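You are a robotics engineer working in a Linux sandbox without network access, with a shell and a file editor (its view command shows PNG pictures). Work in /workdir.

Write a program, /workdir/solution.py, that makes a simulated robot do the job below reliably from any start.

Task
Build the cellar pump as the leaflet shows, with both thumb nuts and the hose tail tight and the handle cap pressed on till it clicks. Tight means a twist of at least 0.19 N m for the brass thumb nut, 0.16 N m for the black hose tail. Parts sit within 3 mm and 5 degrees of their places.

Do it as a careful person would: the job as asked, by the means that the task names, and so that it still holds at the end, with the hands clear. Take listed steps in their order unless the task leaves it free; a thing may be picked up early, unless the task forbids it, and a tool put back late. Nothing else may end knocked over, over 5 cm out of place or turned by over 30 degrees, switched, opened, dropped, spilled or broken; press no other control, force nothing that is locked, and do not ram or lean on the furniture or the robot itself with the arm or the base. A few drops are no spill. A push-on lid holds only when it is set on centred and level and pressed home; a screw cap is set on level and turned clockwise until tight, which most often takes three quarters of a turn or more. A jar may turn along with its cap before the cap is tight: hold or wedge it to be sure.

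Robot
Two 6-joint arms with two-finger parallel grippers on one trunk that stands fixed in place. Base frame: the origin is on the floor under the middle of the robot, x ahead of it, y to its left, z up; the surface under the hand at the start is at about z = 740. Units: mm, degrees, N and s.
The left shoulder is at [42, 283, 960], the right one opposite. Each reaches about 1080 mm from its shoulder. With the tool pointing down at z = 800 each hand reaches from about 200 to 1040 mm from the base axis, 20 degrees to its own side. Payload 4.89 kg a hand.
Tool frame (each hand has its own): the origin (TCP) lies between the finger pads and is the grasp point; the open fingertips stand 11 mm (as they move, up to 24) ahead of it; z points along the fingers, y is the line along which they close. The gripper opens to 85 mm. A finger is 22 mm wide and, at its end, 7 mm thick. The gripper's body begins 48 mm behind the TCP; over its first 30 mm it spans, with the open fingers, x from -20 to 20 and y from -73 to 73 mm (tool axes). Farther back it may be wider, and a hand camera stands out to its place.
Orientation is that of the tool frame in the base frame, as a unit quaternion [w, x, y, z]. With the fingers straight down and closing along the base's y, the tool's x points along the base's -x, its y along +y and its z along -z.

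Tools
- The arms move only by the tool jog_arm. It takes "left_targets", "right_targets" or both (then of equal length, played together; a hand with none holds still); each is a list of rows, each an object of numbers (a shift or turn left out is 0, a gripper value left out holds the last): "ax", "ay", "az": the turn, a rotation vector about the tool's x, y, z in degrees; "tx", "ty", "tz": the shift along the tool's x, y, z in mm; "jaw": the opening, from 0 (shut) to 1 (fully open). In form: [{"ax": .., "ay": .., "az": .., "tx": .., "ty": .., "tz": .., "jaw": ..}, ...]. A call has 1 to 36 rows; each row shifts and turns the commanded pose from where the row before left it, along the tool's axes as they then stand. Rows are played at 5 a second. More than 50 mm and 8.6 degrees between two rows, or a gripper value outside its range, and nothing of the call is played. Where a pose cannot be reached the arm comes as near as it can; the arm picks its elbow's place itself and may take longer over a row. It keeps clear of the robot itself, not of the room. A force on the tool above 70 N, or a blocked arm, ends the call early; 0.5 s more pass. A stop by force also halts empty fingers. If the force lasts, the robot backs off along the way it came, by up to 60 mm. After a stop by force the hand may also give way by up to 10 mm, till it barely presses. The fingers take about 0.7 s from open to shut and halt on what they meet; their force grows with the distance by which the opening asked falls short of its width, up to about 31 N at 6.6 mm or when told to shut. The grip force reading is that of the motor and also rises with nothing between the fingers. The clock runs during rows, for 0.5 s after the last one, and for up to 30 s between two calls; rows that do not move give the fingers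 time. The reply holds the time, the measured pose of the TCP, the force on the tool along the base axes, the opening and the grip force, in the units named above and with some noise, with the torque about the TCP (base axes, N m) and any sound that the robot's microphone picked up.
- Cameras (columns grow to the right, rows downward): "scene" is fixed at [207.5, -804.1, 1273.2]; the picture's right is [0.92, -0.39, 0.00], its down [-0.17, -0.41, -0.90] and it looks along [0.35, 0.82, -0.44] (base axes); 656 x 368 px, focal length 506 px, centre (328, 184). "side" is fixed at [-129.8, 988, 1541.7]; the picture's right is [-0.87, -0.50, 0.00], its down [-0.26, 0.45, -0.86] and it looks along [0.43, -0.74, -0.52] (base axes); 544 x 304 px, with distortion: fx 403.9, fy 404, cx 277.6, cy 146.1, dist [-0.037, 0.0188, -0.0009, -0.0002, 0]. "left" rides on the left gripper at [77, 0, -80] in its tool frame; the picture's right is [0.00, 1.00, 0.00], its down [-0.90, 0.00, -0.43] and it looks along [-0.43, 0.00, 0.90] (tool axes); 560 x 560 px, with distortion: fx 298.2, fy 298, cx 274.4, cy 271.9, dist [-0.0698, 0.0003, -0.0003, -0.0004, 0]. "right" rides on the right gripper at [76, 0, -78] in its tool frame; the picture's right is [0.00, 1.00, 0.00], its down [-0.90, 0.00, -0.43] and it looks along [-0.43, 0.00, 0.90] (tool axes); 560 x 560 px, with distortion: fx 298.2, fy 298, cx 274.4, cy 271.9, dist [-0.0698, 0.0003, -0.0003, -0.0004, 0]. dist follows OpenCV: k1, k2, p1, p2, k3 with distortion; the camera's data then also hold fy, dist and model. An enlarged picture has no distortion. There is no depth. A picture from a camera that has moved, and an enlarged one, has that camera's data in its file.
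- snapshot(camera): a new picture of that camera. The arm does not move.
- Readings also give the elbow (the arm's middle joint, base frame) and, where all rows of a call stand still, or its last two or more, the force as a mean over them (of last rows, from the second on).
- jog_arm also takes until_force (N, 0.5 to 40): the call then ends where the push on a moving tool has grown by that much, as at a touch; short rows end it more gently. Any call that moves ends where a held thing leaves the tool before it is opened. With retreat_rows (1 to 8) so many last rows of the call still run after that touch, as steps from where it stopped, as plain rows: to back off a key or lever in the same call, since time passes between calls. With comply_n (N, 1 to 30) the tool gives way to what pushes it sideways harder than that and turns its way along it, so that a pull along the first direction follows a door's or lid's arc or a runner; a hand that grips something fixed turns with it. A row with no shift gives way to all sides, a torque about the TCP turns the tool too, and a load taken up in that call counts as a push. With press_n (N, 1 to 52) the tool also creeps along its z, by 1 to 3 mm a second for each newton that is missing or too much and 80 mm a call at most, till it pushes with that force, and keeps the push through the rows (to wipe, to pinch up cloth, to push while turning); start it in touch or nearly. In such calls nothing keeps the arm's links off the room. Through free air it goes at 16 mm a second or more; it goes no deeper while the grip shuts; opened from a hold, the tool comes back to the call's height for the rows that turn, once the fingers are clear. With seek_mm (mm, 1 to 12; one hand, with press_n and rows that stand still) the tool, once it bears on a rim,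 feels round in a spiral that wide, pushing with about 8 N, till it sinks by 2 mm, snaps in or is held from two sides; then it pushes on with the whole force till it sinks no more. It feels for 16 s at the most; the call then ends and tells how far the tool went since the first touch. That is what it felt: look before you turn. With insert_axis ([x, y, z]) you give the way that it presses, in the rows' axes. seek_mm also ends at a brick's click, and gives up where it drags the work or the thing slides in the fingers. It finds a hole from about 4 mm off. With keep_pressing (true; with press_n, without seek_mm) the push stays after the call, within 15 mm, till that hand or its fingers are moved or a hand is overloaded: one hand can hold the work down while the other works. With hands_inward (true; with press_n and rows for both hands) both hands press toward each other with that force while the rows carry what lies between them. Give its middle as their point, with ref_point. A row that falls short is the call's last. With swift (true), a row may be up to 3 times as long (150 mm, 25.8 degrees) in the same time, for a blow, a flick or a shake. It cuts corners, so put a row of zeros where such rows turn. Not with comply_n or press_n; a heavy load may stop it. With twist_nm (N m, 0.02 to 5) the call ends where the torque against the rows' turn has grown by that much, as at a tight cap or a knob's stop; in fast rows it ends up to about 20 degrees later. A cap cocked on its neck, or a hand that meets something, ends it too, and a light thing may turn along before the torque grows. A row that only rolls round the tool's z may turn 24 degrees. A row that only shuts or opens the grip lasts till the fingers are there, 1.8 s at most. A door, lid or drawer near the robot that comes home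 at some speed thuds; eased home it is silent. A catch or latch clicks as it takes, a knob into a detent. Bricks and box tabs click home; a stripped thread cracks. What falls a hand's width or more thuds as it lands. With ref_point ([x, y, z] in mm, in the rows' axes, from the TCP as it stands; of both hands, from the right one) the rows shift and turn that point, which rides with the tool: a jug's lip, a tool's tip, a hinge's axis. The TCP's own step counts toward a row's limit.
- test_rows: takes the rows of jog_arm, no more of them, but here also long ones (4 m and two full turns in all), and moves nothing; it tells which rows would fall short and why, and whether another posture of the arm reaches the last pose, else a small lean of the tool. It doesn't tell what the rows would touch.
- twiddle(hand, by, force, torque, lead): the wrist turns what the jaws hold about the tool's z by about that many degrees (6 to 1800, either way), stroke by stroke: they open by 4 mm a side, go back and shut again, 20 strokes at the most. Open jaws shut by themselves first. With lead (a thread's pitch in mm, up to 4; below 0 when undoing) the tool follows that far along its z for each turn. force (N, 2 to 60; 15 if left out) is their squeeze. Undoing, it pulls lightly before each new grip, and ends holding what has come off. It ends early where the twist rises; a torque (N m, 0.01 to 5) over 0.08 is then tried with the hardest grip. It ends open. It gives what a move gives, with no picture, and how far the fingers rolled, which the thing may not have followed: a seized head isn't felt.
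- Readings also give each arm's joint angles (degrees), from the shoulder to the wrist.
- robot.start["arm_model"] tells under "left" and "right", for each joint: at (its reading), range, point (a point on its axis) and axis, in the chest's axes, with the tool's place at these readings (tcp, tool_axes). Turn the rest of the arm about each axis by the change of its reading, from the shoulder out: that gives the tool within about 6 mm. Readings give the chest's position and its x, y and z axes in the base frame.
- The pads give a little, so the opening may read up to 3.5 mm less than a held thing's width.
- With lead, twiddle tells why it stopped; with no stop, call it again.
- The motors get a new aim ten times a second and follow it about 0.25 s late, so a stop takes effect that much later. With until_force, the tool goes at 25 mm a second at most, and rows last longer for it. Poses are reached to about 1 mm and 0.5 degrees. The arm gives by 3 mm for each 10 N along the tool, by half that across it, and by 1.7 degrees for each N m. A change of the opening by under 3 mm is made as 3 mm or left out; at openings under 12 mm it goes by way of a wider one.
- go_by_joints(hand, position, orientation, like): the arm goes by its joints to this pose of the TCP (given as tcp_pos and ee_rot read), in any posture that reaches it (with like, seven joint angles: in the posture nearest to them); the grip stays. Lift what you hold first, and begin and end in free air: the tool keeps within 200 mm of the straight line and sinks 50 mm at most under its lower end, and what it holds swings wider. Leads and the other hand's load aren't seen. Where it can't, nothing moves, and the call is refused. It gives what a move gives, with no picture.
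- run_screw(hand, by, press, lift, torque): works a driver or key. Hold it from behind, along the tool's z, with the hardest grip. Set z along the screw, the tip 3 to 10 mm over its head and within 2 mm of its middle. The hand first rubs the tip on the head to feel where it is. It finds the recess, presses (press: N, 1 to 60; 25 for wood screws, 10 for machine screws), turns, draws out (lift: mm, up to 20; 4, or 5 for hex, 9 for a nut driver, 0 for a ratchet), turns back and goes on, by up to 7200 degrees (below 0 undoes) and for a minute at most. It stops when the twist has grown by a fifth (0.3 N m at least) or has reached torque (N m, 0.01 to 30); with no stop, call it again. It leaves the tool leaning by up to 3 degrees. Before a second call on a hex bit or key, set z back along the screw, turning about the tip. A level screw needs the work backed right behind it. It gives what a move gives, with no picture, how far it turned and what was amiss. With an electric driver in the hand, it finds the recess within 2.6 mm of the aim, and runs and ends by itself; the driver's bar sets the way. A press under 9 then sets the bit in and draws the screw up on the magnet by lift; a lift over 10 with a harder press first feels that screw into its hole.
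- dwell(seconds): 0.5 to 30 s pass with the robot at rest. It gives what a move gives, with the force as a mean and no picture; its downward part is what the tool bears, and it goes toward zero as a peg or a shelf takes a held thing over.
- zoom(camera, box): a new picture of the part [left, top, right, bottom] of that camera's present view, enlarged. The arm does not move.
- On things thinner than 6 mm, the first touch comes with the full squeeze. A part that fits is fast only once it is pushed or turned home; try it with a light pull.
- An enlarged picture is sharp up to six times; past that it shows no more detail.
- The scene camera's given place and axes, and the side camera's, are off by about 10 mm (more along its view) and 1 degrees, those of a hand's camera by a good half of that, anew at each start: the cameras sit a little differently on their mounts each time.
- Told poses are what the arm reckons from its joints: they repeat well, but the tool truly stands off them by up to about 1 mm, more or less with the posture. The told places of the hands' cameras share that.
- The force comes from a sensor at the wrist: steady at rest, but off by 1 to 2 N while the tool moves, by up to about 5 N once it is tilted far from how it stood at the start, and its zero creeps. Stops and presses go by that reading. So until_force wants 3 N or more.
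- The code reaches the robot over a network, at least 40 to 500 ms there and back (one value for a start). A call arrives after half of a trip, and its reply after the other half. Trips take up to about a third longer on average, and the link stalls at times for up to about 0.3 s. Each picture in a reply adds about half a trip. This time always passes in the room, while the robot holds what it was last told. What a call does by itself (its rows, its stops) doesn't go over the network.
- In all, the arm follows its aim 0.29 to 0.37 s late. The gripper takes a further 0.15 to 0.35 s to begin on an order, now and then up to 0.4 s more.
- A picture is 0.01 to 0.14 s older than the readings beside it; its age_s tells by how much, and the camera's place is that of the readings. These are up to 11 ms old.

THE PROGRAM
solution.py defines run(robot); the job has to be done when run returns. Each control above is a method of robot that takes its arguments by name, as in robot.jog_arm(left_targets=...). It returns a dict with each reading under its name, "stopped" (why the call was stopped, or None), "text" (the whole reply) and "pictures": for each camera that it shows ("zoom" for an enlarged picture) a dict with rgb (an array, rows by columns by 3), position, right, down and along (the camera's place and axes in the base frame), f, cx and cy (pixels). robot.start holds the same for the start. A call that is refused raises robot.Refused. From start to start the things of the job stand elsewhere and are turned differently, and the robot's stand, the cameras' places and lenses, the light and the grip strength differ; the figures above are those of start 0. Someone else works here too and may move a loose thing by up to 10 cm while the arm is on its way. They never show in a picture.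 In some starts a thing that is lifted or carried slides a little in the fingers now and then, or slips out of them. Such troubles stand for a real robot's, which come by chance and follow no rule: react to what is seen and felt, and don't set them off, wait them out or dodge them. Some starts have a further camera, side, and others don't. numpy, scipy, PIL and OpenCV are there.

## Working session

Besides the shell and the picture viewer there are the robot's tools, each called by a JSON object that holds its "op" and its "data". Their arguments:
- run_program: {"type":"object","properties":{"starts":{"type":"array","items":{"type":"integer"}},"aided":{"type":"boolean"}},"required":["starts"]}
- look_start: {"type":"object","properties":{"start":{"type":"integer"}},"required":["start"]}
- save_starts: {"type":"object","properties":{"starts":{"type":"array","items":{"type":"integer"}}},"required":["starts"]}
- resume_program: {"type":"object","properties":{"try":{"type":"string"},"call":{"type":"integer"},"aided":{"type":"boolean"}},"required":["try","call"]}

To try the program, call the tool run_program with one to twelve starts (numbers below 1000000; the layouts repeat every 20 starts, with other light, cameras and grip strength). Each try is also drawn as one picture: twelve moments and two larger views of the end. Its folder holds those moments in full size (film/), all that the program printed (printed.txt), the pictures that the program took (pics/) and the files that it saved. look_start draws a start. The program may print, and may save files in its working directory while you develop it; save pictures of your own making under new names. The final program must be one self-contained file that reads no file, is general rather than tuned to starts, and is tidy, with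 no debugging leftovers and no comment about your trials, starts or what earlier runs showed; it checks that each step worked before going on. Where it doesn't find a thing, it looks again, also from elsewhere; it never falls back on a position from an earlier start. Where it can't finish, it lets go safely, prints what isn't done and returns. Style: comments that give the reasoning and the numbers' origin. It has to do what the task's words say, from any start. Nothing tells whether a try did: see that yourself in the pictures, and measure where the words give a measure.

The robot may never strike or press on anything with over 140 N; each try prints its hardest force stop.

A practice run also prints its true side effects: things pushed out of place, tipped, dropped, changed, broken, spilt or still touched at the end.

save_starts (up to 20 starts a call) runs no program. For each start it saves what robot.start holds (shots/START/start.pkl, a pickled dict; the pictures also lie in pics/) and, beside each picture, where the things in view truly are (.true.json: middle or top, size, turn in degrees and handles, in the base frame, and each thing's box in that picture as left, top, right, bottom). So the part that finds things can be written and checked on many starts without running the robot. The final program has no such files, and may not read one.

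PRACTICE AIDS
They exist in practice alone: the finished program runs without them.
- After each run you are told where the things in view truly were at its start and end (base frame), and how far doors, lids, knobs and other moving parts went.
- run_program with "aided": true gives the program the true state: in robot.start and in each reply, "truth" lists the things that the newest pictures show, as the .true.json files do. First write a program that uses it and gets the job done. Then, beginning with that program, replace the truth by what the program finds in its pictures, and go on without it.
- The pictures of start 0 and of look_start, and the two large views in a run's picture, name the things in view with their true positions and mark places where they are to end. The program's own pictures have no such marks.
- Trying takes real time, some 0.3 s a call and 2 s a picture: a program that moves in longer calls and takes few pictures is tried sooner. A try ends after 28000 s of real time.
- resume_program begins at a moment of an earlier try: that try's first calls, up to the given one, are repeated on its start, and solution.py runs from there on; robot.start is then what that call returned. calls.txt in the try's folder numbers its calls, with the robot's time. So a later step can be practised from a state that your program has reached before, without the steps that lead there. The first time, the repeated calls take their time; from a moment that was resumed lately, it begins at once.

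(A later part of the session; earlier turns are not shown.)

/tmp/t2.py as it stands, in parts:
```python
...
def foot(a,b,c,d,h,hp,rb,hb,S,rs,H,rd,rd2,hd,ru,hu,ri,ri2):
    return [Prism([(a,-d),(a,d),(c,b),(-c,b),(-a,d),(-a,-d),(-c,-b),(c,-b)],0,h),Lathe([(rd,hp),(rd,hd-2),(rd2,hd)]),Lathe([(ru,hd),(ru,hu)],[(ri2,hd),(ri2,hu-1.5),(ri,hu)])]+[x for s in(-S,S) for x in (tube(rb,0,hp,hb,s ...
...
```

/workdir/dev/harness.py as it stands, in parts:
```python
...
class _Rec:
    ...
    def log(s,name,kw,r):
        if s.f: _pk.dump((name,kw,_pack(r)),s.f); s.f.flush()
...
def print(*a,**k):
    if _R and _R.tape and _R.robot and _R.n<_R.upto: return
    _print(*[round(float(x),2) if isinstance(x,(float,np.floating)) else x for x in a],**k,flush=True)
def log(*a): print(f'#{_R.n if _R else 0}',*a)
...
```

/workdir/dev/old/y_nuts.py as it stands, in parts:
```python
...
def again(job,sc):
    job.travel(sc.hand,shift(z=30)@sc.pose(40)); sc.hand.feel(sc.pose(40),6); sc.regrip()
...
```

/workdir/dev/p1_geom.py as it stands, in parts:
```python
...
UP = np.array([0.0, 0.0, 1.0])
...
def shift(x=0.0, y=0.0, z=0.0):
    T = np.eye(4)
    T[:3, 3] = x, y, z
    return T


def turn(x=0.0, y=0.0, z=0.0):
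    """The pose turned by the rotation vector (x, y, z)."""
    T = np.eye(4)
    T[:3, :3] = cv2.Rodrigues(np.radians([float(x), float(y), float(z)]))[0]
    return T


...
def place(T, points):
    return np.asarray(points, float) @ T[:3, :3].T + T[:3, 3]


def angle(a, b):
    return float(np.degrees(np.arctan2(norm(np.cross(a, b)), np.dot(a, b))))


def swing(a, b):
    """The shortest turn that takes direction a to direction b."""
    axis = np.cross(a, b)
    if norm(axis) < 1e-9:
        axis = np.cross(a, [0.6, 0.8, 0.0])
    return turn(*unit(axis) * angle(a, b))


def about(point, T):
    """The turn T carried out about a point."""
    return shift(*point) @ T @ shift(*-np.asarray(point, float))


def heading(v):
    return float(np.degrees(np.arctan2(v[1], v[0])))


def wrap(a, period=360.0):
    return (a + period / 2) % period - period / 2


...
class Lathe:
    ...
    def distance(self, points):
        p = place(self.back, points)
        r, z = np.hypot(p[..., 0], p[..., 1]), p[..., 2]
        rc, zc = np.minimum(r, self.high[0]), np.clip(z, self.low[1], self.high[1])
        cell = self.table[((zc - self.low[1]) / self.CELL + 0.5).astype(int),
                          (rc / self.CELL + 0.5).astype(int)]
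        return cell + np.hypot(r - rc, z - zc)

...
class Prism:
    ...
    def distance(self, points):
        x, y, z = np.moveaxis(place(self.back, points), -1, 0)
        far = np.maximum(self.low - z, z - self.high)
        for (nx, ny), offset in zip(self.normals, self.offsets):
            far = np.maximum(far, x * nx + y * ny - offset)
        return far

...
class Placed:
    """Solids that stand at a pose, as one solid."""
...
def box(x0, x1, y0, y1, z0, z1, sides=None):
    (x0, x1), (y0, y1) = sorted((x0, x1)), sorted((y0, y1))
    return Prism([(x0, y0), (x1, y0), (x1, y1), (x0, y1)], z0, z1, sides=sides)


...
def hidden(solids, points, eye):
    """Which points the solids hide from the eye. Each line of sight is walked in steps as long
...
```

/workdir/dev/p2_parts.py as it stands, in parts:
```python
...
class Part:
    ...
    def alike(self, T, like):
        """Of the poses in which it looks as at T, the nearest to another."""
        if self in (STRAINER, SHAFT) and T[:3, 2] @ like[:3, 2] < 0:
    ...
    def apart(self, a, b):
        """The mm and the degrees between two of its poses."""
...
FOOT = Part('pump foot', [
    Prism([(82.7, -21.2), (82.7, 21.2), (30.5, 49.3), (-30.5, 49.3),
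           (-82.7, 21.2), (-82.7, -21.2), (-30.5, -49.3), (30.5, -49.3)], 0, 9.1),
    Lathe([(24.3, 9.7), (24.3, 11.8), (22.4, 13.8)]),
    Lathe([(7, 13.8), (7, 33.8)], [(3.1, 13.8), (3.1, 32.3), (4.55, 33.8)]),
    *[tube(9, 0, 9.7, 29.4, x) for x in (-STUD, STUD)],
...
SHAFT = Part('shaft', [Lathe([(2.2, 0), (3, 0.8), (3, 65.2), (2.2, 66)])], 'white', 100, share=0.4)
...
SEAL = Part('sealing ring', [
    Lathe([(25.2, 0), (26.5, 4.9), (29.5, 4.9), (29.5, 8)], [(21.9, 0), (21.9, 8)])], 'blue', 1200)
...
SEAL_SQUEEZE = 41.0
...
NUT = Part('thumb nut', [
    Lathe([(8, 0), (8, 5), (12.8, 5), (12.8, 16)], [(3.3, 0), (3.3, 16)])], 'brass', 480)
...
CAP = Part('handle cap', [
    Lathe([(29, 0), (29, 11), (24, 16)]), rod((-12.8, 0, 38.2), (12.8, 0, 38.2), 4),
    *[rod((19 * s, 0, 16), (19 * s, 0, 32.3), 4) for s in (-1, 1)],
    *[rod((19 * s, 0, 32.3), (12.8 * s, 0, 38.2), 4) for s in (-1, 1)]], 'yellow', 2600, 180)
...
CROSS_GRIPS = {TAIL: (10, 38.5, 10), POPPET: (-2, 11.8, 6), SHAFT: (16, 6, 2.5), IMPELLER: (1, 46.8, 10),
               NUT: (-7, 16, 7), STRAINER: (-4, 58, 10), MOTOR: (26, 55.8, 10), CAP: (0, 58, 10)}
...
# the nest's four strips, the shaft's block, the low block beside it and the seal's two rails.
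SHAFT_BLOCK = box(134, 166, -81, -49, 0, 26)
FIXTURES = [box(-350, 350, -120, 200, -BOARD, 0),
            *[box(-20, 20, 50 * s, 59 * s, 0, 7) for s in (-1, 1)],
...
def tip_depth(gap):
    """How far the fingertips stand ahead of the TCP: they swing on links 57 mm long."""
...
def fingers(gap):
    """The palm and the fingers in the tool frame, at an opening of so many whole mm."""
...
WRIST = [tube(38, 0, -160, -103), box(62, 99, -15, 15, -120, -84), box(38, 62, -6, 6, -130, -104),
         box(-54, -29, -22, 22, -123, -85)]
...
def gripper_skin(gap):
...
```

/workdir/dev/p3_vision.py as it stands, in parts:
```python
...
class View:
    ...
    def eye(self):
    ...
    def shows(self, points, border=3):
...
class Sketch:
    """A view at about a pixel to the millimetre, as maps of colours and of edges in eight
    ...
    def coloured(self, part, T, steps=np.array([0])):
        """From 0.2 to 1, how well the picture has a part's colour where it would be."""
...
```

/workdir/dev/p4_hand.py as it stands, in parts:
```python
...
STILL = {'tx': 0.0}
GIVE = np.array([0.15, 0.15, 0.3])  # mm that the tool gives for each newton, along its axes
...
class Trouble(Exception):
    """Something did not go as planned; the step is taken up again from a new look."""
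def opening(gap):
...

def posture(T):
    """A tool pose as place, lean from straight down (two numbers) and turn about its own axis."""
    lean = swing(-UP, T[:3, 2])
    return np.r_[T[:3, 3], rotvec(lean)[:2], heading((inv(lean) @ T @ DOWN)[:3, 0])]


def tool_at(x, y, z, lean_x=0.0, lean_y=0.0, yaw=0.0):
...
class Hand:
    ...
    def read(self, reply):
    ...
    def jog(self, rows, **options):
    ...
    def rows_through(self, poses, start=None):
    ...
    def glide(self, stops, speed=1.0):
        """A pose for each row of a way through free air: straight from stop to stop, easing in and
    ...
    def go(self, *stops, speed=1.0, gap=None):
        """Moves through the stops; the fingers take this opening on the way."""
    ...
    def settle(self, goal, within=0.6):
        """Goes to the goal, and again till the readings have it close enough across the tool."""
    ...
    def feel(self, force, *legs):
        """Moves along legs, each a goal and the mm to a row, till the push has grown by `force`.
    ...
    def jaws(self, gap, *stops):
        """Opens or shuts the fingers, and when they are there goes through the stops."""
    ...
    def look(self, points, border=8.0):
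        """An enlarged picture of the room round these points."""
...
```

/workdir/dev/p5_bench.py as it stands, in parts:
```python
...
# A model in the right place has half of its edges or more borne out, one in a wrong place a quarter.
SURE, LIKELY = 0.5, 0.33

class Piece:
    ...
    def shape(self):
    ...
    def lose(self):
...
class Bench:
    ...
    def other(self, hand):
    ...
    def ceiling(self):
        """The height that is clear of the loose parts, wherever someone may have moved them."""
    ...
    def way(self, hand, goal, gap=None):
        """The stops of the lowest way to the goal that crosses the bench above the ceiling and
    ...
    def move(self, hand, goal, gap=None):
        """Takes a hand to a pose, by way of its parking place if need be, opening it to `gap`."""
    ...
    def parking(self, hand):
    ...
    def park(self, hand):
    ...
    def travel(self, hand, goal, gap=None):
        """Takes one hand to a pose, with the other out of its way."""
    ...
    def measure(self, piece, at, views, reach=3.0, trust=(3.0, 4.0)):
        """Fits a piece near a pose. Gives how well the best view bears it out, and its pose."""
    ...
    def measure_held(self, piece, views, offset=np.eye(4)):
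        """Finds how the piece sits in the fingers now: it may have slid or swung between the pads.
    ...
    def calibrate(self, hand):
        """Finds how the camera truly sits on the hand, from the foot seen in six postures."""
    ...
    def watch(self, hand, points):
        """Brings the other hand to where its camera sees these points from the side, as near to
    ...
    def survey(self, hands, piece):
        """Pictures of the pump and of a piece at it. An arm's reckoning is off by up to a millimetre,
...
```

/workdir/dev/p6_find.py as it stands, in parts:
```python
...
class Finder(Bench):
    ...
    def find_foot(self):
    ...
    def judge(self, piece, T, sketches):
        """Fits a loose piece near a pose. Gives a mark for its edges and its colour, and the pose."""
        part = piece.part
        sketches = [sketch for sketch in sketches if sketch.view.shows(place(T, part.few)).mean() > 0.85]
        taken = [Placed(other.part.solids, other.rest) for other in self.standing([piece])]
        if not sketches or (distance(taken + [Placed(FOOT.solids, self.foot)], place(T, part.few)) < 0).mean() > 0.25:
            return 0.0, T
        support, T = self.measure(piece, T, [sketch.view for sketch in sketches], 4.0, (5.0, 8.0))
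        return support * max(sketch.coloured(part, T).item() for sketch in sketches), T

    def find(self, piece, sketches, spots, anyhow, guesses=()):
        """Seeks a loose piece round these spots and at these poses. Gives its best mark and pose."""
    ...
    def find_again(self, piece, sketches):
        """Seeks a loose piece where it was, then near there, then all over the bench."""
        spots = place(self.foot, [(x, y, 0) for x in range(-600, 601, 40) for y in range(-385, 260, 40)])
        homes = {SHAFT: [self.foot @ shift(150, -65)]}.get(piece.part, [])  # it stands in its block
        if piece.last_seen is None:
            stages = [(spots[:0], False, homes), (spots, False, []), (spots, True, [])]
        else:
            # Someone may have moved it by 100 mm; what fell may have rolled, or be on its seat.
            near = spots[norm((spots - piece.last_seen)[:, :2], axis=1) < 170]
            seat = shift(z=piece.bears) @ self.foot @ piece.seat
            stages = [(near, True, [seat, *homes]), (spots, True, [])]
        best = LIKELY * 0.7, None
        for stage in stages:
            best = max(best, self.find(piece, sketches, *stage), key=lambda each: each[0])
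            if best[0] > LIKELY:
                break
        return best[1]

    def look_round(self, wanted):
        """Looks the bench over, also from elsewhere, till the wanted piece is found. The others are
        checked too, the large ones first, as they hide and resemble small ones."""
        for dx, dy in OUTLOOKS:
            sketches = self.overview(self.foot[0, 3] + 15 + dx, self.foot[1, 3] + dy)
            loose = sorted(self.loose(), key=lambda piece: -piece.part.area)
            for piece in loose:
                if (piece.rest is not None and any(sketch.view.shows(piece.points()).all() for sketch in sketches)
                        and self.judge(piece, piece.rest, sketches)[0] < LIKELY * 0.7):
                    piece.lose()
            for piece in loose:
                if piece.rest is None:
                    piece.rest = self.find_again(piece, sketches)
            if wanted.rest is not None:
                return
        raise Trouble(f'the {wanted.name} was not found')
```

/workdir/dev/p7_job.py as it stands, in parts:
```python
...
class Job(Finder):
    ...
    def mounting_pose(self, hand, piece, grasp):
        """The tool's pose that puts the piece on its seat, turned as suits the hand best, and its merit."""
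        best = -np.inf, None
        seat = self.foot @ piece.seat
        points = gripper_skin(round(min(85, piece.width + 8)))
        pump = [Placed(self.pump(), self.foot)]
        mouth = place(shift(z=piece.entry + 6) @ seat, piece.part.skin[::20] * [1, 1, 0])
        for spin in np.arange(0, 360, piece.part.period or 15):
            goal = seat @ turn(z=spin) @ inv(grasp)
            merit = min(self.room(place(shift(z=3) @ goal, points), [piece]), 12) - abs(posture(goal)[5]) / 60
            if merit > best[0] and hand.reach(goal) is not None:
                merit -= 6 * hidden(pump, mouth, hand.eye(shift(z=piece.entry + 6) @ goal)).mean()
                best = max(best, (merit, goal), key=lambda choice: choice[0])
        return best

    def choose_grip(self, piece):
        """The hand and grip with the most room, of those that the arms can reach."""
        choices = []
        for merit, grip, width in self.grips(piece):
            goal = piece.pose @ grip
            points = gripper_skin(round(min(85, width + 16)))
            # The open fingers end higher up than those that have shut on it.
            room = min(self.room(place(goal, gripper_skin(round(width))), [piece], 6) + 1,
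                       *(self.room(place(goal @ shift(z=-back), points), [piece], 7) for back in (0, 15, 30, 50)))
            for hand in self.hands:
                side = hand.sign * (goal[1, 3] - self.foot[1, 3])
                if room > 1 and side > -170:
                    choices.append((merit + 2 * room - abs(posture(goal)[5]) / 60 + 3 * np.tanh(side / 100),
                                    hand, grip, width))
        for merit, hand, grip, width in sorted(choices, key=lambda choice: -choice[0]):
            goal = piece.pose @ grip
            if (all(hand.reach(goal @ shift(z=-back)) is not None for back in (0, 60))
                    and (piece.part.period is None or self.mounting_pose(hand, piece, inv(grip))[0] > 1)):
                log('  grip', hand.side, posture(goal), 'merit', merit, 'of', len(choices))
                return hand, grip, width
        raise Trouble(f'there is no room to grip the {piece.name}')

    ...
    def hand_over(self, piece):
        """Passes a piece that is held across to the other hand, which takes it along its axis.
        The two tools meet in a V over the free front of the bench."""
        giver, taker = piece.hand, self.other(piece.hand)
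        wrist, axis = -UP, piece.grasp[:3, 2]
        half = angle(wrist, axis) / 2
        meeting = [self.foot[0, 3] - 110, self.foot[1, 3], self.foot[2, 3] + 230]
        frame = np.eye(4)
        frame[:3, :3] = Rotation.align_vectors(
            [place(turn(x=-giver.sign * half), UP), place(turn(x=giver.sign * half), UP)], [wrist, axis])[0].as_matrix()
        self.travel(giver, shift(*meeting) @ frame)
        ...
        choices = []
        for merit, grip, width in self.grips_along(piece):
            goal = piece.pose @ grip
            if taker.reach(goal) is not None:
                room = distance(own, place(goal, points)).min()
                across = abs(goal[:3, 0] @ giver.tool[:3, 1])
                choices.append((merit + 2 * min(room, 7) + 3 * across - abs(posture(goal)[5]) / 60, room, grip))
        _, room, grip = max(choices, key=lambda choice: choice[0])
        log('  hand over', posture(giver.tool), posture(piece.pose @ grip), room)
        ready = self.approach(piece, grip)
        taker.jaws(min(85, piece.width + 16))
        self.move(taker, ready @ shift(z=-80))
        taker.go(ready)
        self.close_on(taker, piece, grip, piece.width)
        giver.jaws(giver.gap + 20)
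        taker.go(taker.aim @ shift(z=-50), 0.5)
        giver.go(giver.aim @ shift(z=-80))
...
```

View /tmp/v.png

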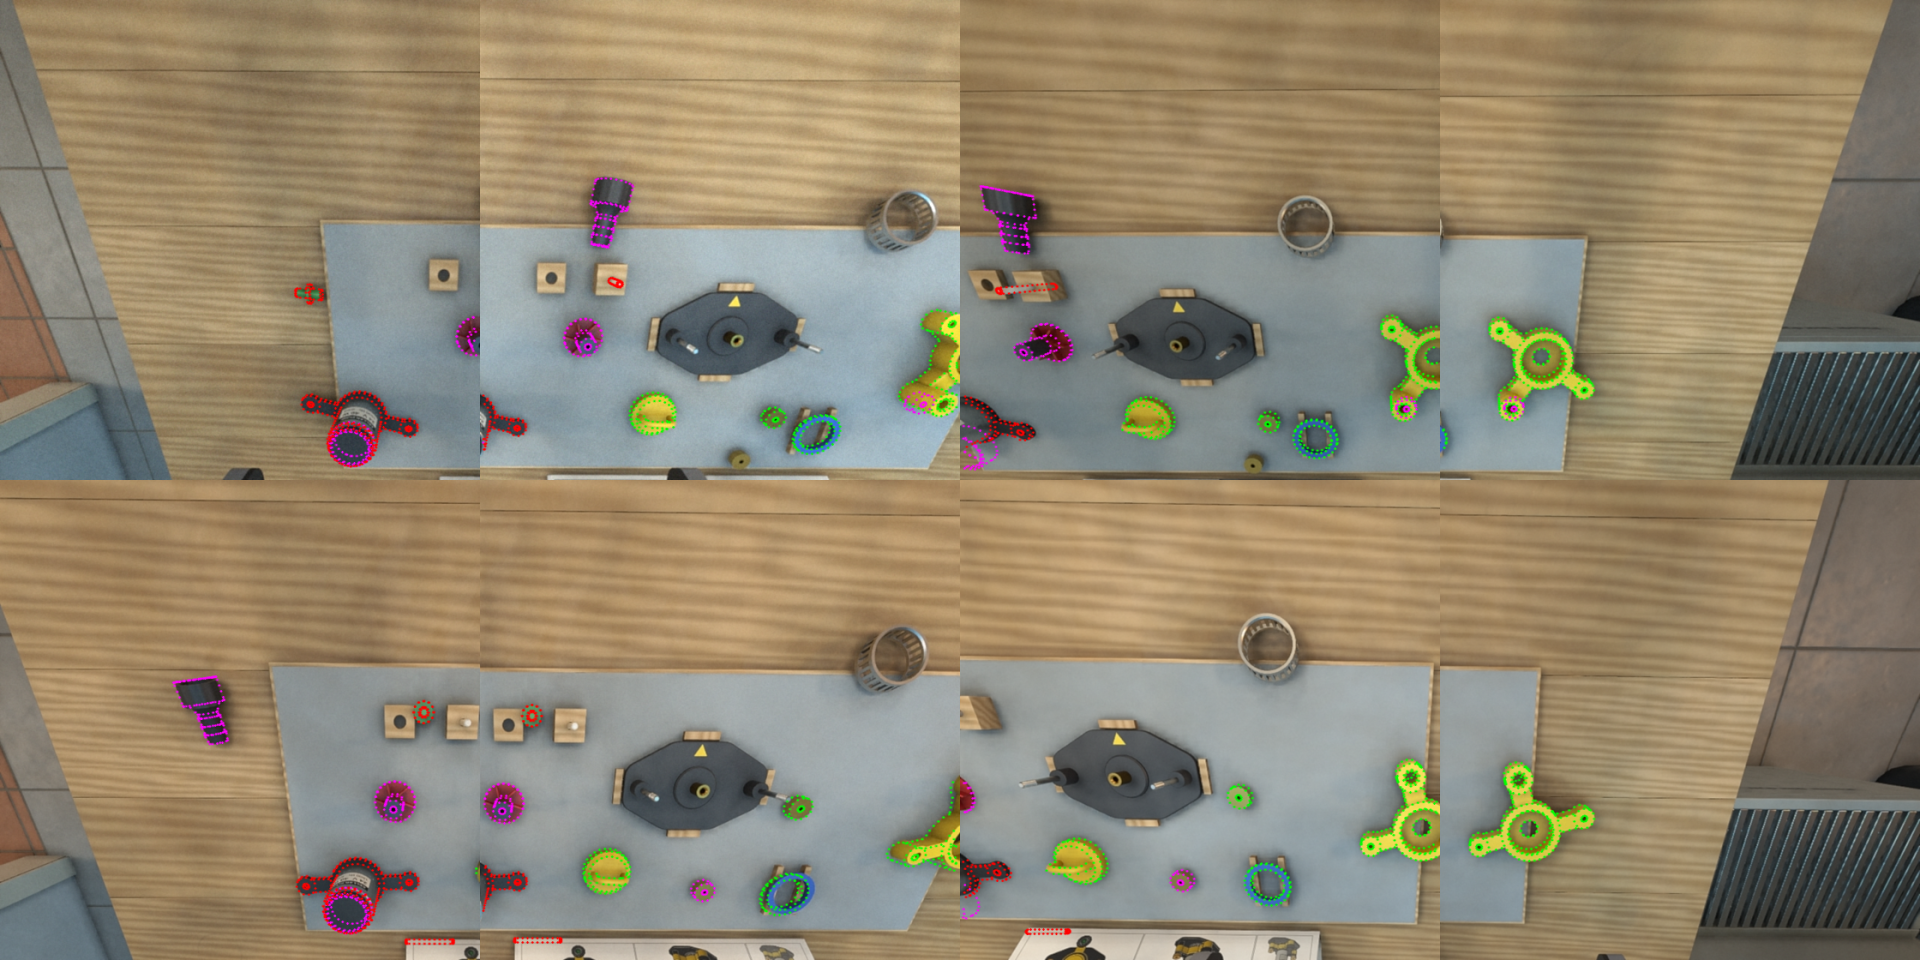

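```bash
cd /workdir/dev; python3 - <<'E'
def sub(f,a,b,n=1):
    s=open(f).read(); assert a in s,(f,a); open(f,'w').write(s.replace(a,b,n))
sub('p6_find.py','''        part = piece.part
        sketches = [sketch for sketch in sketches if sketch.view.shows(place(T, part.few)).mean() > 0.85]
        taken = [Placed(other.part.solids, other.rest) for other in self.standing([piece])]
        if not sketches or (distance(taken + [Placed(FOOT.solids, self.foot)], place(T, part.few)) < 0).mean() > 0.25:
            return 0.0, T
        support, T = self.measure(piece, T, [sketch.view for sketch in sketches], 4.0, (5.0, 8.0))
        return support * max(sketch.coloured(part, T).item() for sketch in sketches), T
''','''        others = [Placed(other.part.solids, other.rest) for other in self.standing([piece])]
        others.append(Placed(FOOT.solids, self.foot))
        support = 0.0
        for reach in (5.0, 2.0):
            # A few edges that peep out from behind another thing would match anything.
            points = place(T, piece.part.few)
            sketches = [sketch for sketch in sketches if sketch.view.shows(points).mean() > 0.85
                        and hidden(others, points, sketch.view.eye).mean() < 0.4]
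            if not sketches:
                return 0.0, T
            support, T = self.measure(piece, T, [sketch.view for sketch in sketches], reach, (5.0, 8.0))
        return support * max(sketch.coloured(piece.part, T).item() for sketch in sketches), T
''')
sub('p6_find.py','''        homes = {SHAFT: [self.foot @ shift(150, -65)]}.get(piece.part, [])  # it stands in its block
        if piece.last_seen is None:
            stages = [(spots[:0], False, homes), (spots, False, []), (spots, True, [])]
        else:
            # Someone may have moved it by 100 mm; what fell may have rolled, or be on its seat.
            near = spots[norm((spots - piece.last_seen)[:, :2], axis=1) < 170]
            seat = shift(z=piece.bears) @ self.foot @ piece.seat
            stages = [(near, True, [seat, *homes]), (spots, True, [])]
        best = LIKELY * 0.7, None
''','''        homes = [self.foot @ SHAFT_HOME] if piece.part is SHAFT else []
        if piece.last_seen is None:
            if homes:  # white and thin, it shows well only from close by, where it is checked
                return homes[0]
            stages = [(spots, False, []), (spots, True, [])]
        else:
            # Someone may have moved it by 100 mm; what fell may have rolled, or be on its seat.
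            near = spots[norm((spots - piece.last_seen)[:, :2], axis=1) < 170]
            seat = shift(z=piece.bears) @ self.foot @ piece.seat
            stages = [(near, True, [seat, *homes]), (spots, True, [])]
        best = FAINT, None
''')
sub('p6_find.py','''                if (piece.rest is not None and any(sketch.view.shows(piece.points()).all() for sketch in sketches)
                        and self.judge(piece, piece.rest, sketches)[0] < LIKELY * 0.7):''',
'''                if (piece.rest is not None and piece.part is not SHAFT
                        and any(sketch.view.shows(piece.points()).all() for sketch in sketches)
                        and self.judge(piece, piece.rest, sketches)[0] < FAINT):''')
sub('p5_bench.py','''SURE, LIKELY = 0.5, 0.33''','''SURE, LIKELY, FAINT = 0.5, 0.33, 0.2''')
sub('p2_parts.py','''SHAFT_BLOCK = box(134, 166, -81, -49, 0, 26)
''','''SHAFT_HOME = shift(150, -65)
SHAFT_BLOCK = box(134, 166, -81, -49, 0, 26)
''')
sub('p3_vision.py','keep=4','keep=5')
E
cat > p7_screw.py <<'E'
# ------------------------------------------------------------------ screwing by hand


class Screwing:
    """A hand that turns a piece on its thread, stroke by stroke, as the motor beside it leaves
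    the fingers only 40 degrees either way from broadside."""

    STROKE = 77.0  # three swift rows

    def __init__(self, piece, broadside):
        self.hand, self.piece = piece.hand, piece
        self.base = piece.pose[:3, 3]  # the middle of its underside, as this arm reckons
        self.home = self.base[2] - piece.bears  # and the height at which the thread ends
        self.first = broadside + self.STROKE / 2  # the tool's yaw where a stroke begins
        self.tip, self.width = piece.tip, piece.width
        self.idle = [self.hand.torque[2]]  # the twist sensor's readings while nothing resists

    def pose(self, done, higher=0.0):
        """The tool's pose so many degrees into a stroke; it sinks with the thread."""
        height = self.tip + tip_depth(self.width) + higher - done * self.piece.pitch / 360
        return tool_at(*self.base + UP * height, yaw=self.first - done)

    def centre(self):
        """Shifts the axis to where the fingers feel no push from the side."""
        across = self.hand.tool[:3, 1]
        self.base = self.base + across * (self.hand.force @ across) * GIVE[1] * 0.6

    def regrip(self):
        hand = self.hand
        hand.jog([opening(self.width + 7), *hand.rows_through(hand.glide([self.pose(0)], 0.45)), opening(0), STILL, STILL])
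        if abs(hand.gap - self.width) > 4:
            raise Trouble(f'the {self.piece.name} is not between the fingers')
        self.centre()

    def spin(self, strokes):
        """Brisk strokes, from a grip at a stroke's start to the next. The fingers follow their
        orders a row later than the arm, so these are given with the last row of each swing."""
        for first in range(0, strokes, 4):
            poses, orders = [], []
            for _ in range(min(4, strokes - first)):
                poses += [self.pose(self.STROKE * share) for share in (1 / 3, 2 / 3, 1, 1)]
                self.base = self.base - UP * self.STROKE * self.piece.pitch / 360
                poses += [self.pose(self.STROKE * share) for share in (2 / 3, 1 / 3, 0, 0)]
                orders += [{}, {}, opening(self.width + 7), {}, {}, {}, opening(0), {}]
            rows = [{**row, **order} for row, order in zip(self.hand.rows_through(poses), orders)]
            reply = self.hand.jog(rows + [STILL], swift=True)
            if reply['stopped']:
                raise Trouble(f"the {self.piece.name} could not be turned: {reply['stopped']}")
            self.idle.append(self.hand.torque[2])
            self.centre()
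            log('  spun', self.hand.tool[:3, 3], self.hand.force, self.hand.torque[2], self.hand.gap)

    def stroke(self, twist):
        """One slow stroke from a new grip. Gives the degrees after which the twist reached so many
        N m, or None if it did not."""
        hand = self.hand
        self.regrip()
        held = hand.torque[2] - np.median(self.idle)
        poses = [self.pose(done) for done in np.linspace(0, self.STROKE, 13)[1:]]
        reply = hand.jog(hand.rows_through(poses) + [STILL], twist_nm=float(max(0.08, twist - held)))
        done = wrap(self.first - posture(hand.tool)[5])
        log('  stroke', twist, 'held', held, 'done', done, 'now', hand.torque[2] - np.median(self.idle), hand.force, hand.gap, bool(reply['stopped']))
        if reply['stopped']:
            return done
        self.base[2] = max(self.base[2] - done * self.piece.pitch / 360, self.home - 0.5)
        return None

    def tighten(self):
        """Turns on till two strokes running end at the twist that is asked and a margin. The margin
        begins at five times the sensor's noise, and shrinks where the fingers slip before that."""
        if (self.tip, self.width) != self.piece.wrench:
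            self.tip, self.width = self.piece.wrench
            self.hand.jaws(self.width + 8)
        firm = False
        for margin in [0.08] * 8 + [0.05] * 3 + [0.025] * 9:
            done = self.stroke(self.piece.twist + margin)
            if firm and done is not None and done < 45:
                return
            firm = done is not None
        raise Trouble(f'the {self.piece.name} does not get tight')

    def above(self):
        """The tool's pose broadside on, with the fingertips clear over the piece."""
        return self.pose(self.STROKE / 2, self.piece.part.height - self.tip + 20)

    def let_go(self):
        self.hand.jaws(self.width + 8, self.pose(self.STROKE / 2), self.above())
E
git mv 2>/dev/null; rm p7_job.py
cat > p8_job.py <<'E'
# ------------------------------------------------------------------ picking up


class Picker(Finder):
    """Gets a piece into a hand, held along its axis."""

    def grips_along(self, piece):
        """The ways to take a piece from above: (merit, tool pose in its frame, its width there)."""
        return [(-1.5 * higher, tool_at(0, 0, piece.tip + higher + tip_depth(piece.width), yaw=spin), piece.width)
                for spin in piece.spins for higher in (0, 2, 4)]

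    def grips_across(self, piece):
        """The ways to take one that lies, by its lower end. The camera should be at that end, out of
        the other hand's way."""
        if piece.part not in CROSS_GRIPS:
            return []
        height, width, deepest = CROSS_GRIPS[piece.part]
        down = place(inv(piece.pose), piece.pose[:3, 3] - UP)
        return [(4 * share - abs(lean) / 5 + 3 * (yaw > 0),
                 shift(z=height) @ turn(z=heading(down) + roll) @ turn(y=90 + lean) @ turn(z=yaw)
                 @ shift(z=share * deepest - tip_depth(width)), width)
                for lean in (0, -15, 15) for roll in (0, -15, 15) for share in (1, 0.7, 0.4) for yaw in (0, 180)]

    def mounting_pose(self, hand, piece, grasp):
        """The tool's pose that puts the piece on its seat, turned as suits the hand best, and its merit."""
        seat = self.foot @ piece.seat
        if norm(piece.seat[:2, 3]):
            spins = [self.broadside(piece) - posture(seat @ inv(grasp))[5]]
        else:
            spins = np.arange(0, 360, piece.part.period or 15)
        points = gripper_skin(round(min(85, piece.width + 8)))
        pump = [Placed(self.pump(), self.foot)]
        mouth = place(shift(z=piece.entry + HOVER) @ seat, piece.part.few * [1, 1, 0])
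        best = -np.inf, None
        for spin in spins:
            goal = seat @ turn(z=spin) @ inv(grasp)
            merit = min(self.room(place(shift(z=3) @ goal, points), [piece]), 12) - abs(posture(goal)[5]) / 60
            if merit > best[0] and hand.reach(goal) is not None:
                merit -= 6 * hidden(pump, mouth, hand.eye(shift(z=piece.entry + HOVER) @ goal)).mean()
                best = max(best, (merit, goal), key=lambda choice: choice[0])
        return best

    def broadside(self, piece):
        """The tool's yaw that has both fingers beside the motor and the camera on the outside."""
        return heading(self.foot[:3, :3] @ -piece.seat[:3, 3])

    def choose_grip(self, piece, hands):
        """The hand and grip with the most room, of those that the arms can reach."""
        standing = angle(piece.pose[:3, 2], UP) < 50
        choices = []
        for merit, grip, width in self.grips_along(piece) if standing else self.grips_across(piece):
            goal = piece.pose @ grip
            lean = angle(goal[:3, 2], -UP)
            if lean > 55:
                continue
            # The open fingers end higher up than those that have shut on it.
            room = min(self.room(place(goal, gripper_skin(round(width))), [piece], 6) + 1,
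                       *(self.room(place(goal @ shift(z=-back), gripper_skin(opened(width))), [piece], 7)
                         for back in (0, 25, 50)))
            for hand in hands:
                side = hand.sign * (goal[1, 3] - self.foot[1, 3])
                if room > 0.4 and side > -170:
                    choices.append((merit + 2 * room - abs(posture(goal)[5]) / 60 - lean / 10 + 3 * np.tanh(side / 100),
                                    hand, grip, width))
        for merit, hand, grip, width in sorted(choices, key=lambda choice: -choice[0]):
            if (all(hand.reach(T) is not None for T in (piece.pose @ grip, self.approach(piece, grip)))
                    and (not standing or not piece.part.period or self.mounting_pose(hand, piece, inv(grip))[0] > 1)):
                log('  grip', hand.side, posture(piece.pose @ grip), 'merit', merit, 'of', len(choices))
                return hand, grip, width
        raise Trouble(f'there is no way to grip the {piece.name}')

    def approach(self, piece, grip):
        """The pose from which the fingers feel their way to a grip: 15 mm short of the piece, and
        above the ceiling."""
        goal = piece.pose @ grip
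        short = 15 + tip_depth(0) - place(inv(grip), piece.part.skin)[:, 2].min()
        lowest = place(goal, gripper_skin(50))[:, 2].min()
        return goal @ shift(z=-max(35, short, (lowest - self.ceiling()) / goal[2, 2]))

    def close_on(self, hand, piece, at, grip, width, view):
        """From behind the grip: comes round the piece that was seen at this pose, looks again and shuts."""
        goal = at @ grip
        back = (inv(goal) @ hand.tool)[2, 3]
        if hand.feel(6, (goal @ shift(z=back + 10), 5), (goal, 5)) and norm((inv(goal) @ hand.tool)[:3, 3]) > 3:
            raise Trouble(f'the fingers met something on their way to the {piece.name}')
        near = hand.look(place(at, piece.part.skin))
        support, seen = self.measure(piece, at, [near])
        if support < FAINT or piece.part.apart(seen, at)[0] > 7:
            raise Trouble(f'the {piece.name} has moved')
        _, at = self.measure(piece, seen, [view, near], 1.5)
        if angle(at[:3, 2], UP) < 3:  # then it stands flat
            at = about(place(at, piece.part.middle), swing(at[:3, 2], UP)) @ at
        hand.settle(at @ grip, 1.0)
        hand.jaws(SEAL_SQUEEZE if piece.part is SEAL else 0)
        log('  closed', hand.gap, hand.force)
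        if piece.part is not SEAL and abs(hand.gap - width) > 3.5:
            raise Trouble(f'the fingers missed the {piece.name}')
        # The pads draw it into the middle between them.
        grasp = inv(hand.tool) @ at
        pinch = place(grasp @ grip, UP * (tip_depth(width) - 5))
        grasp = shift(y=-pinch[1]) @ about(pinch, swing(grasp[:3, 2], grasp[:3, 2] * [1, 0, 1])) @ grasp
        if piece.part is SEAL:  # it narrows along the way they shut
            grasp = grasp @ turn(z=heading(inv(grasp)[:3, 1]) - 90)
        piece.hand, piece.grasp, piece.rest, piece.fitted = hand, grasp, None, False

    def pick(self, piece):
        hands = self.hands
        for _ in range(3):
            hand, grip, width = self.choose_grip(piece, hands)
            self.travel(hand, self.approach(piece, grip), opened(width))
            sketch = Sketch(hand.look(piece.points(), 25), hand)
            middle = place(piece.rest, piece.part.middle)
            spots = np.array([[*middle[:2], piece.points()[:, 2].min()]])
            mark, T = self.find(piece, [sketch], spots, piece.last_seen is not None, [piece.rest])
            if mark < LIKELY:
                piece.misses.append(middle)
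                raise Trouble(f'the {piece.name} is not where it was')
            off, turned = piece.part.apart(T, piece.rest)
            piece.rest = piece.part.alike(T, piece.rest)
            if off < 6 and turned < 8:
                break
        else:
            raise Trouble(f'the {piece.name} is seen differently each time')
        self.close_on(hand, piece, piece.rest, grip, width, sketch.view)
        hand.go(shift(z=45) @ hand.aim, speed=0.4)

    def hand_over(self, piece):
        """Passes a piece that is held across to the other hand, which takes it along its axis.
        The two tools meet in a V, high over the free front of the bench."""
        giver, taker = piece.hand, self.other(piece.hand)
        half = angle(-UP, piece.grasp[:3, 2]) / 2
        meeting = shift(self.foot[0, 3] - 120, self.foot[1, 3], self.foot[2, 3] + 200)
        meeting[:3, :3] = Rotation.align_vectors([place(turn(x=way * giver.sign * half), UP) for way in (-1, 1)],
                                                 [-UP, piece.grasp[:3, 2]])[0].as_matrix()
        self.travel(giver, meeting)
        self.measure_held(piece, [giver.look(piece.points())])
        own = [Placed(fingers(round(giver.gap)) + WRIST, giver.tool)]
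        choices = []
        for merit, grip, width in self.grips_along(piece):
            goal = piece.pose @ grip
            room = distance(own, place(goal, gripper_skin(opened(width)))).min()
            if room > 1 and taker.reach(goal) is not None:
                # With its pads across the giver's, the taker sets right what those left open.
                across = abs(goal[:3, 0] @ giver.tool[:3, 1])
                choices.append((merit + 2 * min(room, 7) + 3 * across - abs(posture(goal)[5]) / 60, grip))
        if not choices:
            raise Trouble(f'the {piece.name} cannot be handed over')
        grip = max(choices, key=lambda choice: choice[0])[1]
        log('  hand over', posture(giver.tool), posture(piece.pose @ grip), max(c[0] for c in choices))
        ready = piece.pose @ grip @ shift(z=piece.tip - piece.part.height - 20)
        self.move(taker, ready @ shift(z=-70), opened(piece.width))
        taker.go(ready, speed=0.5)
        view = taker.look(piece.points())
        support, at = self.measure(piece, piece.pose, [view])
        if support < FAINT:
            raise Trouble(f'the other hand does not see the {piece.name}')
        self.close_on(taker, piece, at, grip, piece.width, view)
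        giver.jaws(giver.gap + 20)
        taker.go(taker.aim @ shift(z=-60), speed=0.5)
        giver.go(giver.aim @ shift(z=-80), speed=0.5)

    def fetch(self, piece):
        if piece.pose is None:
            self.look_round(piece)
        if not piece.hand:
            self.pick(piece)
        if angle(piece.grasp[:3, 2], -UP) > 45:
            self.hand_over(piece)

    def put_down(self, piece):
        """Sets what a hand holds on the nearest free part of the board, to take it anew."""
        hand = piece.hand
        upright = swing(piece.pose[:3, 2], UP) if angle(piece.grasp[:3, 2], -UP) < 45 else swing(hand.tool[:3, 2], -UP)
        tool = upright @ shift(*-hand.tool[:3, 3]) @ hand.tool
        points = np.vstack([gripper_skin(opened(hand.gap)), place(piece.grasp, piece.shape.skin)])
        spots = [place(self.foot, (-hand.sign * x, y, 0)) for x in range(120, 281, 40) for y in range(-60, 141, 40)]
        goals = [shift(*spot + UP * (12 - place(tool, points)[:, 2].min())) @ tool for spot in spots]
        goal = max(goals, key=lambda T: self.room(place(T, points[::3]) * [1, 1, 0] + UP * (self.foot[2, 3] + 25)))
        self.travel(hand, shift(z=self.ceiling() - self.foot[2, 3] - 12) @ goal)
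        hand.feel(5, (goal, 5), (shift(z=-25) @ goal, 2))
        piece.lose()
        hand.jaws(opened(hand.gap), shift(z=100) @ hand.aim)


# ------------------------------------------------------------------ the job

# A piece comes to a halt this many mm over where it enters, as it may have slid down in the fingers.
HOVER = 14


class Job(Picker):
    """Builds the pump, step by step."""

    def __init__(self, robot):
        super().__init__(robot)
        self.screwings = {}

    def align(self, piece, hands):
        """Brings the piece just over where it enters; gives the tool's pose when it is home."""
        hand = piece.hand
        for _ in range(4):
            views, offset = self.survey(hands, piece)
            self.measure_held(piece, views, offset)
            held, seat = offset @ piece.pose, self.foot @ piece.seat
            if angle(piece.grasp[:3, 2], -UP) > 20:
                raise Trouble(f'the {piece.name} has swung in the fingers')
            if piece.guide:  # that has some play of its own
                mouth = piece.seat[:3, 3] - piece.guide.seat[:3, 3]
                mouth[2] = min(mouth[2] + piece.entry, piece.guide.part.height)
                seat[:2, 3] = place(piece.guide.rest, mouth)[:2]
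            goal = piece.part.alike(seat, held)
            home = inv(offset) @ goal @ inv(piece.grasp)
            off, turned = norm((goal - held)[:2, 3]), piece.part.apart(goal, held)[1]
            log('  off', (goal - held)[:3, 3], turned, 'grasp', piece.grasp[:3, 3], piece.grasp[:3, 2])
            if off < 3 and turned < 3:
                hand.settle(shift(z=piece.entry + 5) @ home, 0.45)
                return home
            hand.go(shift(z=piece.entry + HOVER) @ home, speed=0.3)
        raise Trouble(f'the {piece.name} does not hold still in the fingers')

    def lower(self, piece, home, seek):
        """Lowers the piece till it bears; tells whether that was at the height where it should."""
        hand, low = piece.hand, piece.bears - 4
        touched = hand.feel(6, (shift(z=low) @ home, 2))
        for force in (9, 12):
            left = hand.tool[2, 3] - home[2, 3] - piece.bears
            log('  lowered', touched, hand.tool[:3, 3] - home[:3, 3], left, hand.force, hand.torque)
            if not touched or left < 2:
                break
            if left + piece.bears < piece.entry - 3:
                # It has entered and sticks: the hand yields to the push from the side and tries harder.
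                yielded = shift(*hand.force[:2] * GIVE[:2]) @ hand.aim
                touched = hand.feel(force, (shift(z=home[2, 3] + low - yielded[2, 3]) @ yielded, 2))
            elif seek:
                hand.jog([STILL] * 5, press_n=9, seek_mm=4)
                touched, seek = hand.feel(force, (shift(z=home[2, 3] + low - hand.aim[2, 3]) @ hand.aim, 2)), False
        return touched and abs(hand.tool[2, 3] - home[2, 3] - piece.bears) < 2

    def seated(self, piece, T, higher=0.0):
        """Whether a pose is on the seat. The task allows 3 mm and 5 degrees; half a mm and a degree
        of that are kept for the error of the pictures."""
        off, turned = piece.part.apart(T, shift(z=higher) @ self.foot @ piece.seat)
        return off < 2.5 and turned < 4

    def insert(self, piece, careful):
        """Puts a piece on the pump as far as it slides. The other hand's camera helps with the thin
        shaft, whose lean the hand's own cannot tell, and wherever a try has failed."""
        hand = piece.hand
        _, home = self.mounting_pose(hand, piece, piece.grasp)
        if home is None:
            raise Trouble(f'the {piece.name} is held so that it cannot be put on')
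        self.travel(hand, shift(z=piece.entry + HOVER) @ home)
        hands = [hand]
        for attempt in range(3):
            if len(hands) < 2 and (careful or attempt or piece.part is SHAFT):
                hands = self.watch(hand, place(piece.pose, piece.shape.few * [1, 1, 0.3]))
            home = self.align(piece, hands)
            if self.lower(piece, home, seek=attempt > 0):
                return hands
            # The height was wrong, or the piece has slid in the fingers: the picture tells which.
            views, offset = self.survey(hands, piece)
            self.measure_held(piece, views, offset)
            if self.seated(piece, offset @ piece.pose, piece.bears):
                return hands
            hand.go(shift(z=(self.foot @ piece.seat - offset @ piece.pose)[2, 3] + piece.entry + HOVER) @ hand.aim, speed=0.2)
        raise Trouble(f'the {piece.name} does not go on')

    def check(self, piece, hands):
        """Looks whether a piece that was let go is on its seat."""
        piece.hand, piece.rest = None, piece.part.alike(self.foot @ piece.seat, piece.pose)
        for _ in range(2):
            views, _ = self.survey(hands, piece)
            support, T = self.measure(piece, piece.rest, views)
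            if support > LIKELY and self.seated(piece, T):
                piece.rest, piece.fitted = T, True
                return
            if len(hands) < 2:
                hands = self.watch(hands[0], place(piece.rest, piece.part.few))
        raise Trouble(f'the {piece.name} is not on its seat')

    def release(self, piece, hands):
        hand, piece.rest = piece.hand, piece.pose
        piece.hand = None
        hand.jaws(min(85, piece.width + 10), shift(z=piece.part.height - piece.tip + 25) @ hand.aim)
        self.check(piece, hands)

    def run_down(self, piece):
        """Screws a piece down till its thread has nearly ended; the pictures tell how far it is."""
        hand = piece.hand
        self.measure_held(piece, [hand.look(piece.points())])
        screwing = self.screwings[piece] = Screwing(piece, self.broadside(piece))
        screwing.regrip()
        per_stroke = piece.pitch * Screwing.STROKE / 360
        left, idle = piece.bears, 0
        while left > 0.25 * piece.pitch + per_stroke:
            strokes = min(12, int((left - 0.25 * piece.pitch) / per_stroke))
            screwing.spin(strokes)
            piece.grasp = inv(hand.tool) @ shift(*screwing.base)
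            self.measure_held(piece, [hand.look(piece.points())])
            screwing.base[2] = piece.pose[2, 3]
            sunk, left = left - (screwing.base[2] - screwing.home), screwing.base[2] - screwing.home
            log('  run down', strokes, 'sunk', sunk, 'left', left)
            if sunk < 0.3 * strokes * per_stroke:
                idle += 1
                if left < 2:  # it bears already
                    break
                if idle == 3:
                    raise Trouble(f'the thread does not take the {piece.name}')

    def screw_on(self, piece, hands):
        """The motor rocks on the soft seal, so the first nut is only run down, and is tightened
        once the second holds the other ear."""
        nuts = [each for each in self.pieces if each.part is NUT]
        self.run_down(piece)
        piece.rest, piece.hand, piece.fitted = self.foot @ piece.seat, None, True
        if piece is not nuts[0]:
            self.screwings[piece].tighten()
        self.screwings[piece].let_go()
        self.check(piece, hands)
        if piece is nuts[1]:
            self.retighten(nuts[0])

    def retighten(self, piece):
        screwing = self.screwings[piece]
        self.travel(screwing.hand, screwing.above(), screwing.width + 8)
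        if screwing.hand.feel(6, (screwing.pose(Screwing.STROKE / 2), 5)):
            raise Trouble(f'the fingers met something on their way to the {piece.name}')
        screwing.tighten()
        screwing.let_go()
        self.check(piece, [screwing.hand])

    def press(self, piece):
        """Presses the cap on, harder each time, till it clicks. The fingertips bear on its dome."""
        hand = piece.hand
        for force in (15, 28, 40, 52):
            reply = hand.jog([STILL] * 6, press_n=force)
            log('  pressed', force, hand.tool[:3, 3], hand.force, reply['text'][-300:])
            if 'click' in reply['text']:
                return
        raise Trouble(f'the {piece.name} does not click')

    def fit_piece(self, piece, careful):
        self.fetch(piece)
        hands = self.insert(piece, careful)
        if piece.twist:
            self.screw_on(piece, hands)
        else:
            if piece.part is CAP:
                self.press(piece)
            self.release(piece, hands)

    def recover(self, piece, anew):
        """After a trouble: frees the empty hands, and sees whether the piece is still held. With
        `anew` it is then set down, to be taken again."""
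        for hand in self.hands:
            if hand is piece.hand and hand.gap < 2:
                piece.lose()
            if hand is not piece.hand and norm(hand.tool - self.parking(hand)) > 10:
                hand.jaws(min(85, max(hand.gap + 8, piece.width + 8)), hand.aim @ shift(z=-70))
        if piece.hand:
            piece.hand.go(shift(z=50) @ piece.hand.aim, speed=0.3)
            if anew:
                self.put_down(piece)
        elif piece.rest is not None and not piece.fitted:
            piece.lose()

    def step(self, piece):
        """One step of the leaflet, taken up again after each trouble, six times at the most."""
        for attempt in range(6):
            try:
                self.fit_piece(piece, attempt > 0)
                piece.done = True
                return
            except Trouble as trouble:
                log('!! trouble', trouble)
                if attempt == 5:
                    raise
                self.recover(piece, True)

    def prepare(self):
        self.find_foot()
        for hand in self.hands:
            self.calibrate(hand)

    def leave(self):
        """Sets down what a hand may still hold, and takes both hands away."""
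        for hand in self.hands:
            if self.held(hand):
                self.put_down(self.held(hand))
            self.park(hand)


def run(robot):
    job = Job(robot)
    try:
        job.prepare()
        for piece in job.pieces:
            job.step(piece)
    except (Trouble, robot.Refused) as trouble:
        print(f'Stopped because {trouble}. Not done:', ', '.join(each.name for each in job.pieces if not each.done))
    job.leave()
E
python3 - <<'E'
def sub(f,a,b,n=1):
    s=open(f).read(); assert a in s,(f,a); open(f,'w').write(s.replace(a,b,n))
sub('/workdir/dev/p4_hand.py','''def posture(T):''','''def opened(width):
    """The opening with which the fingers come round a thing: 8 mm to spare on each side."""
    return round(min(85, width + 16))


def posture(T):''')
E
```

```text
(no output)
```

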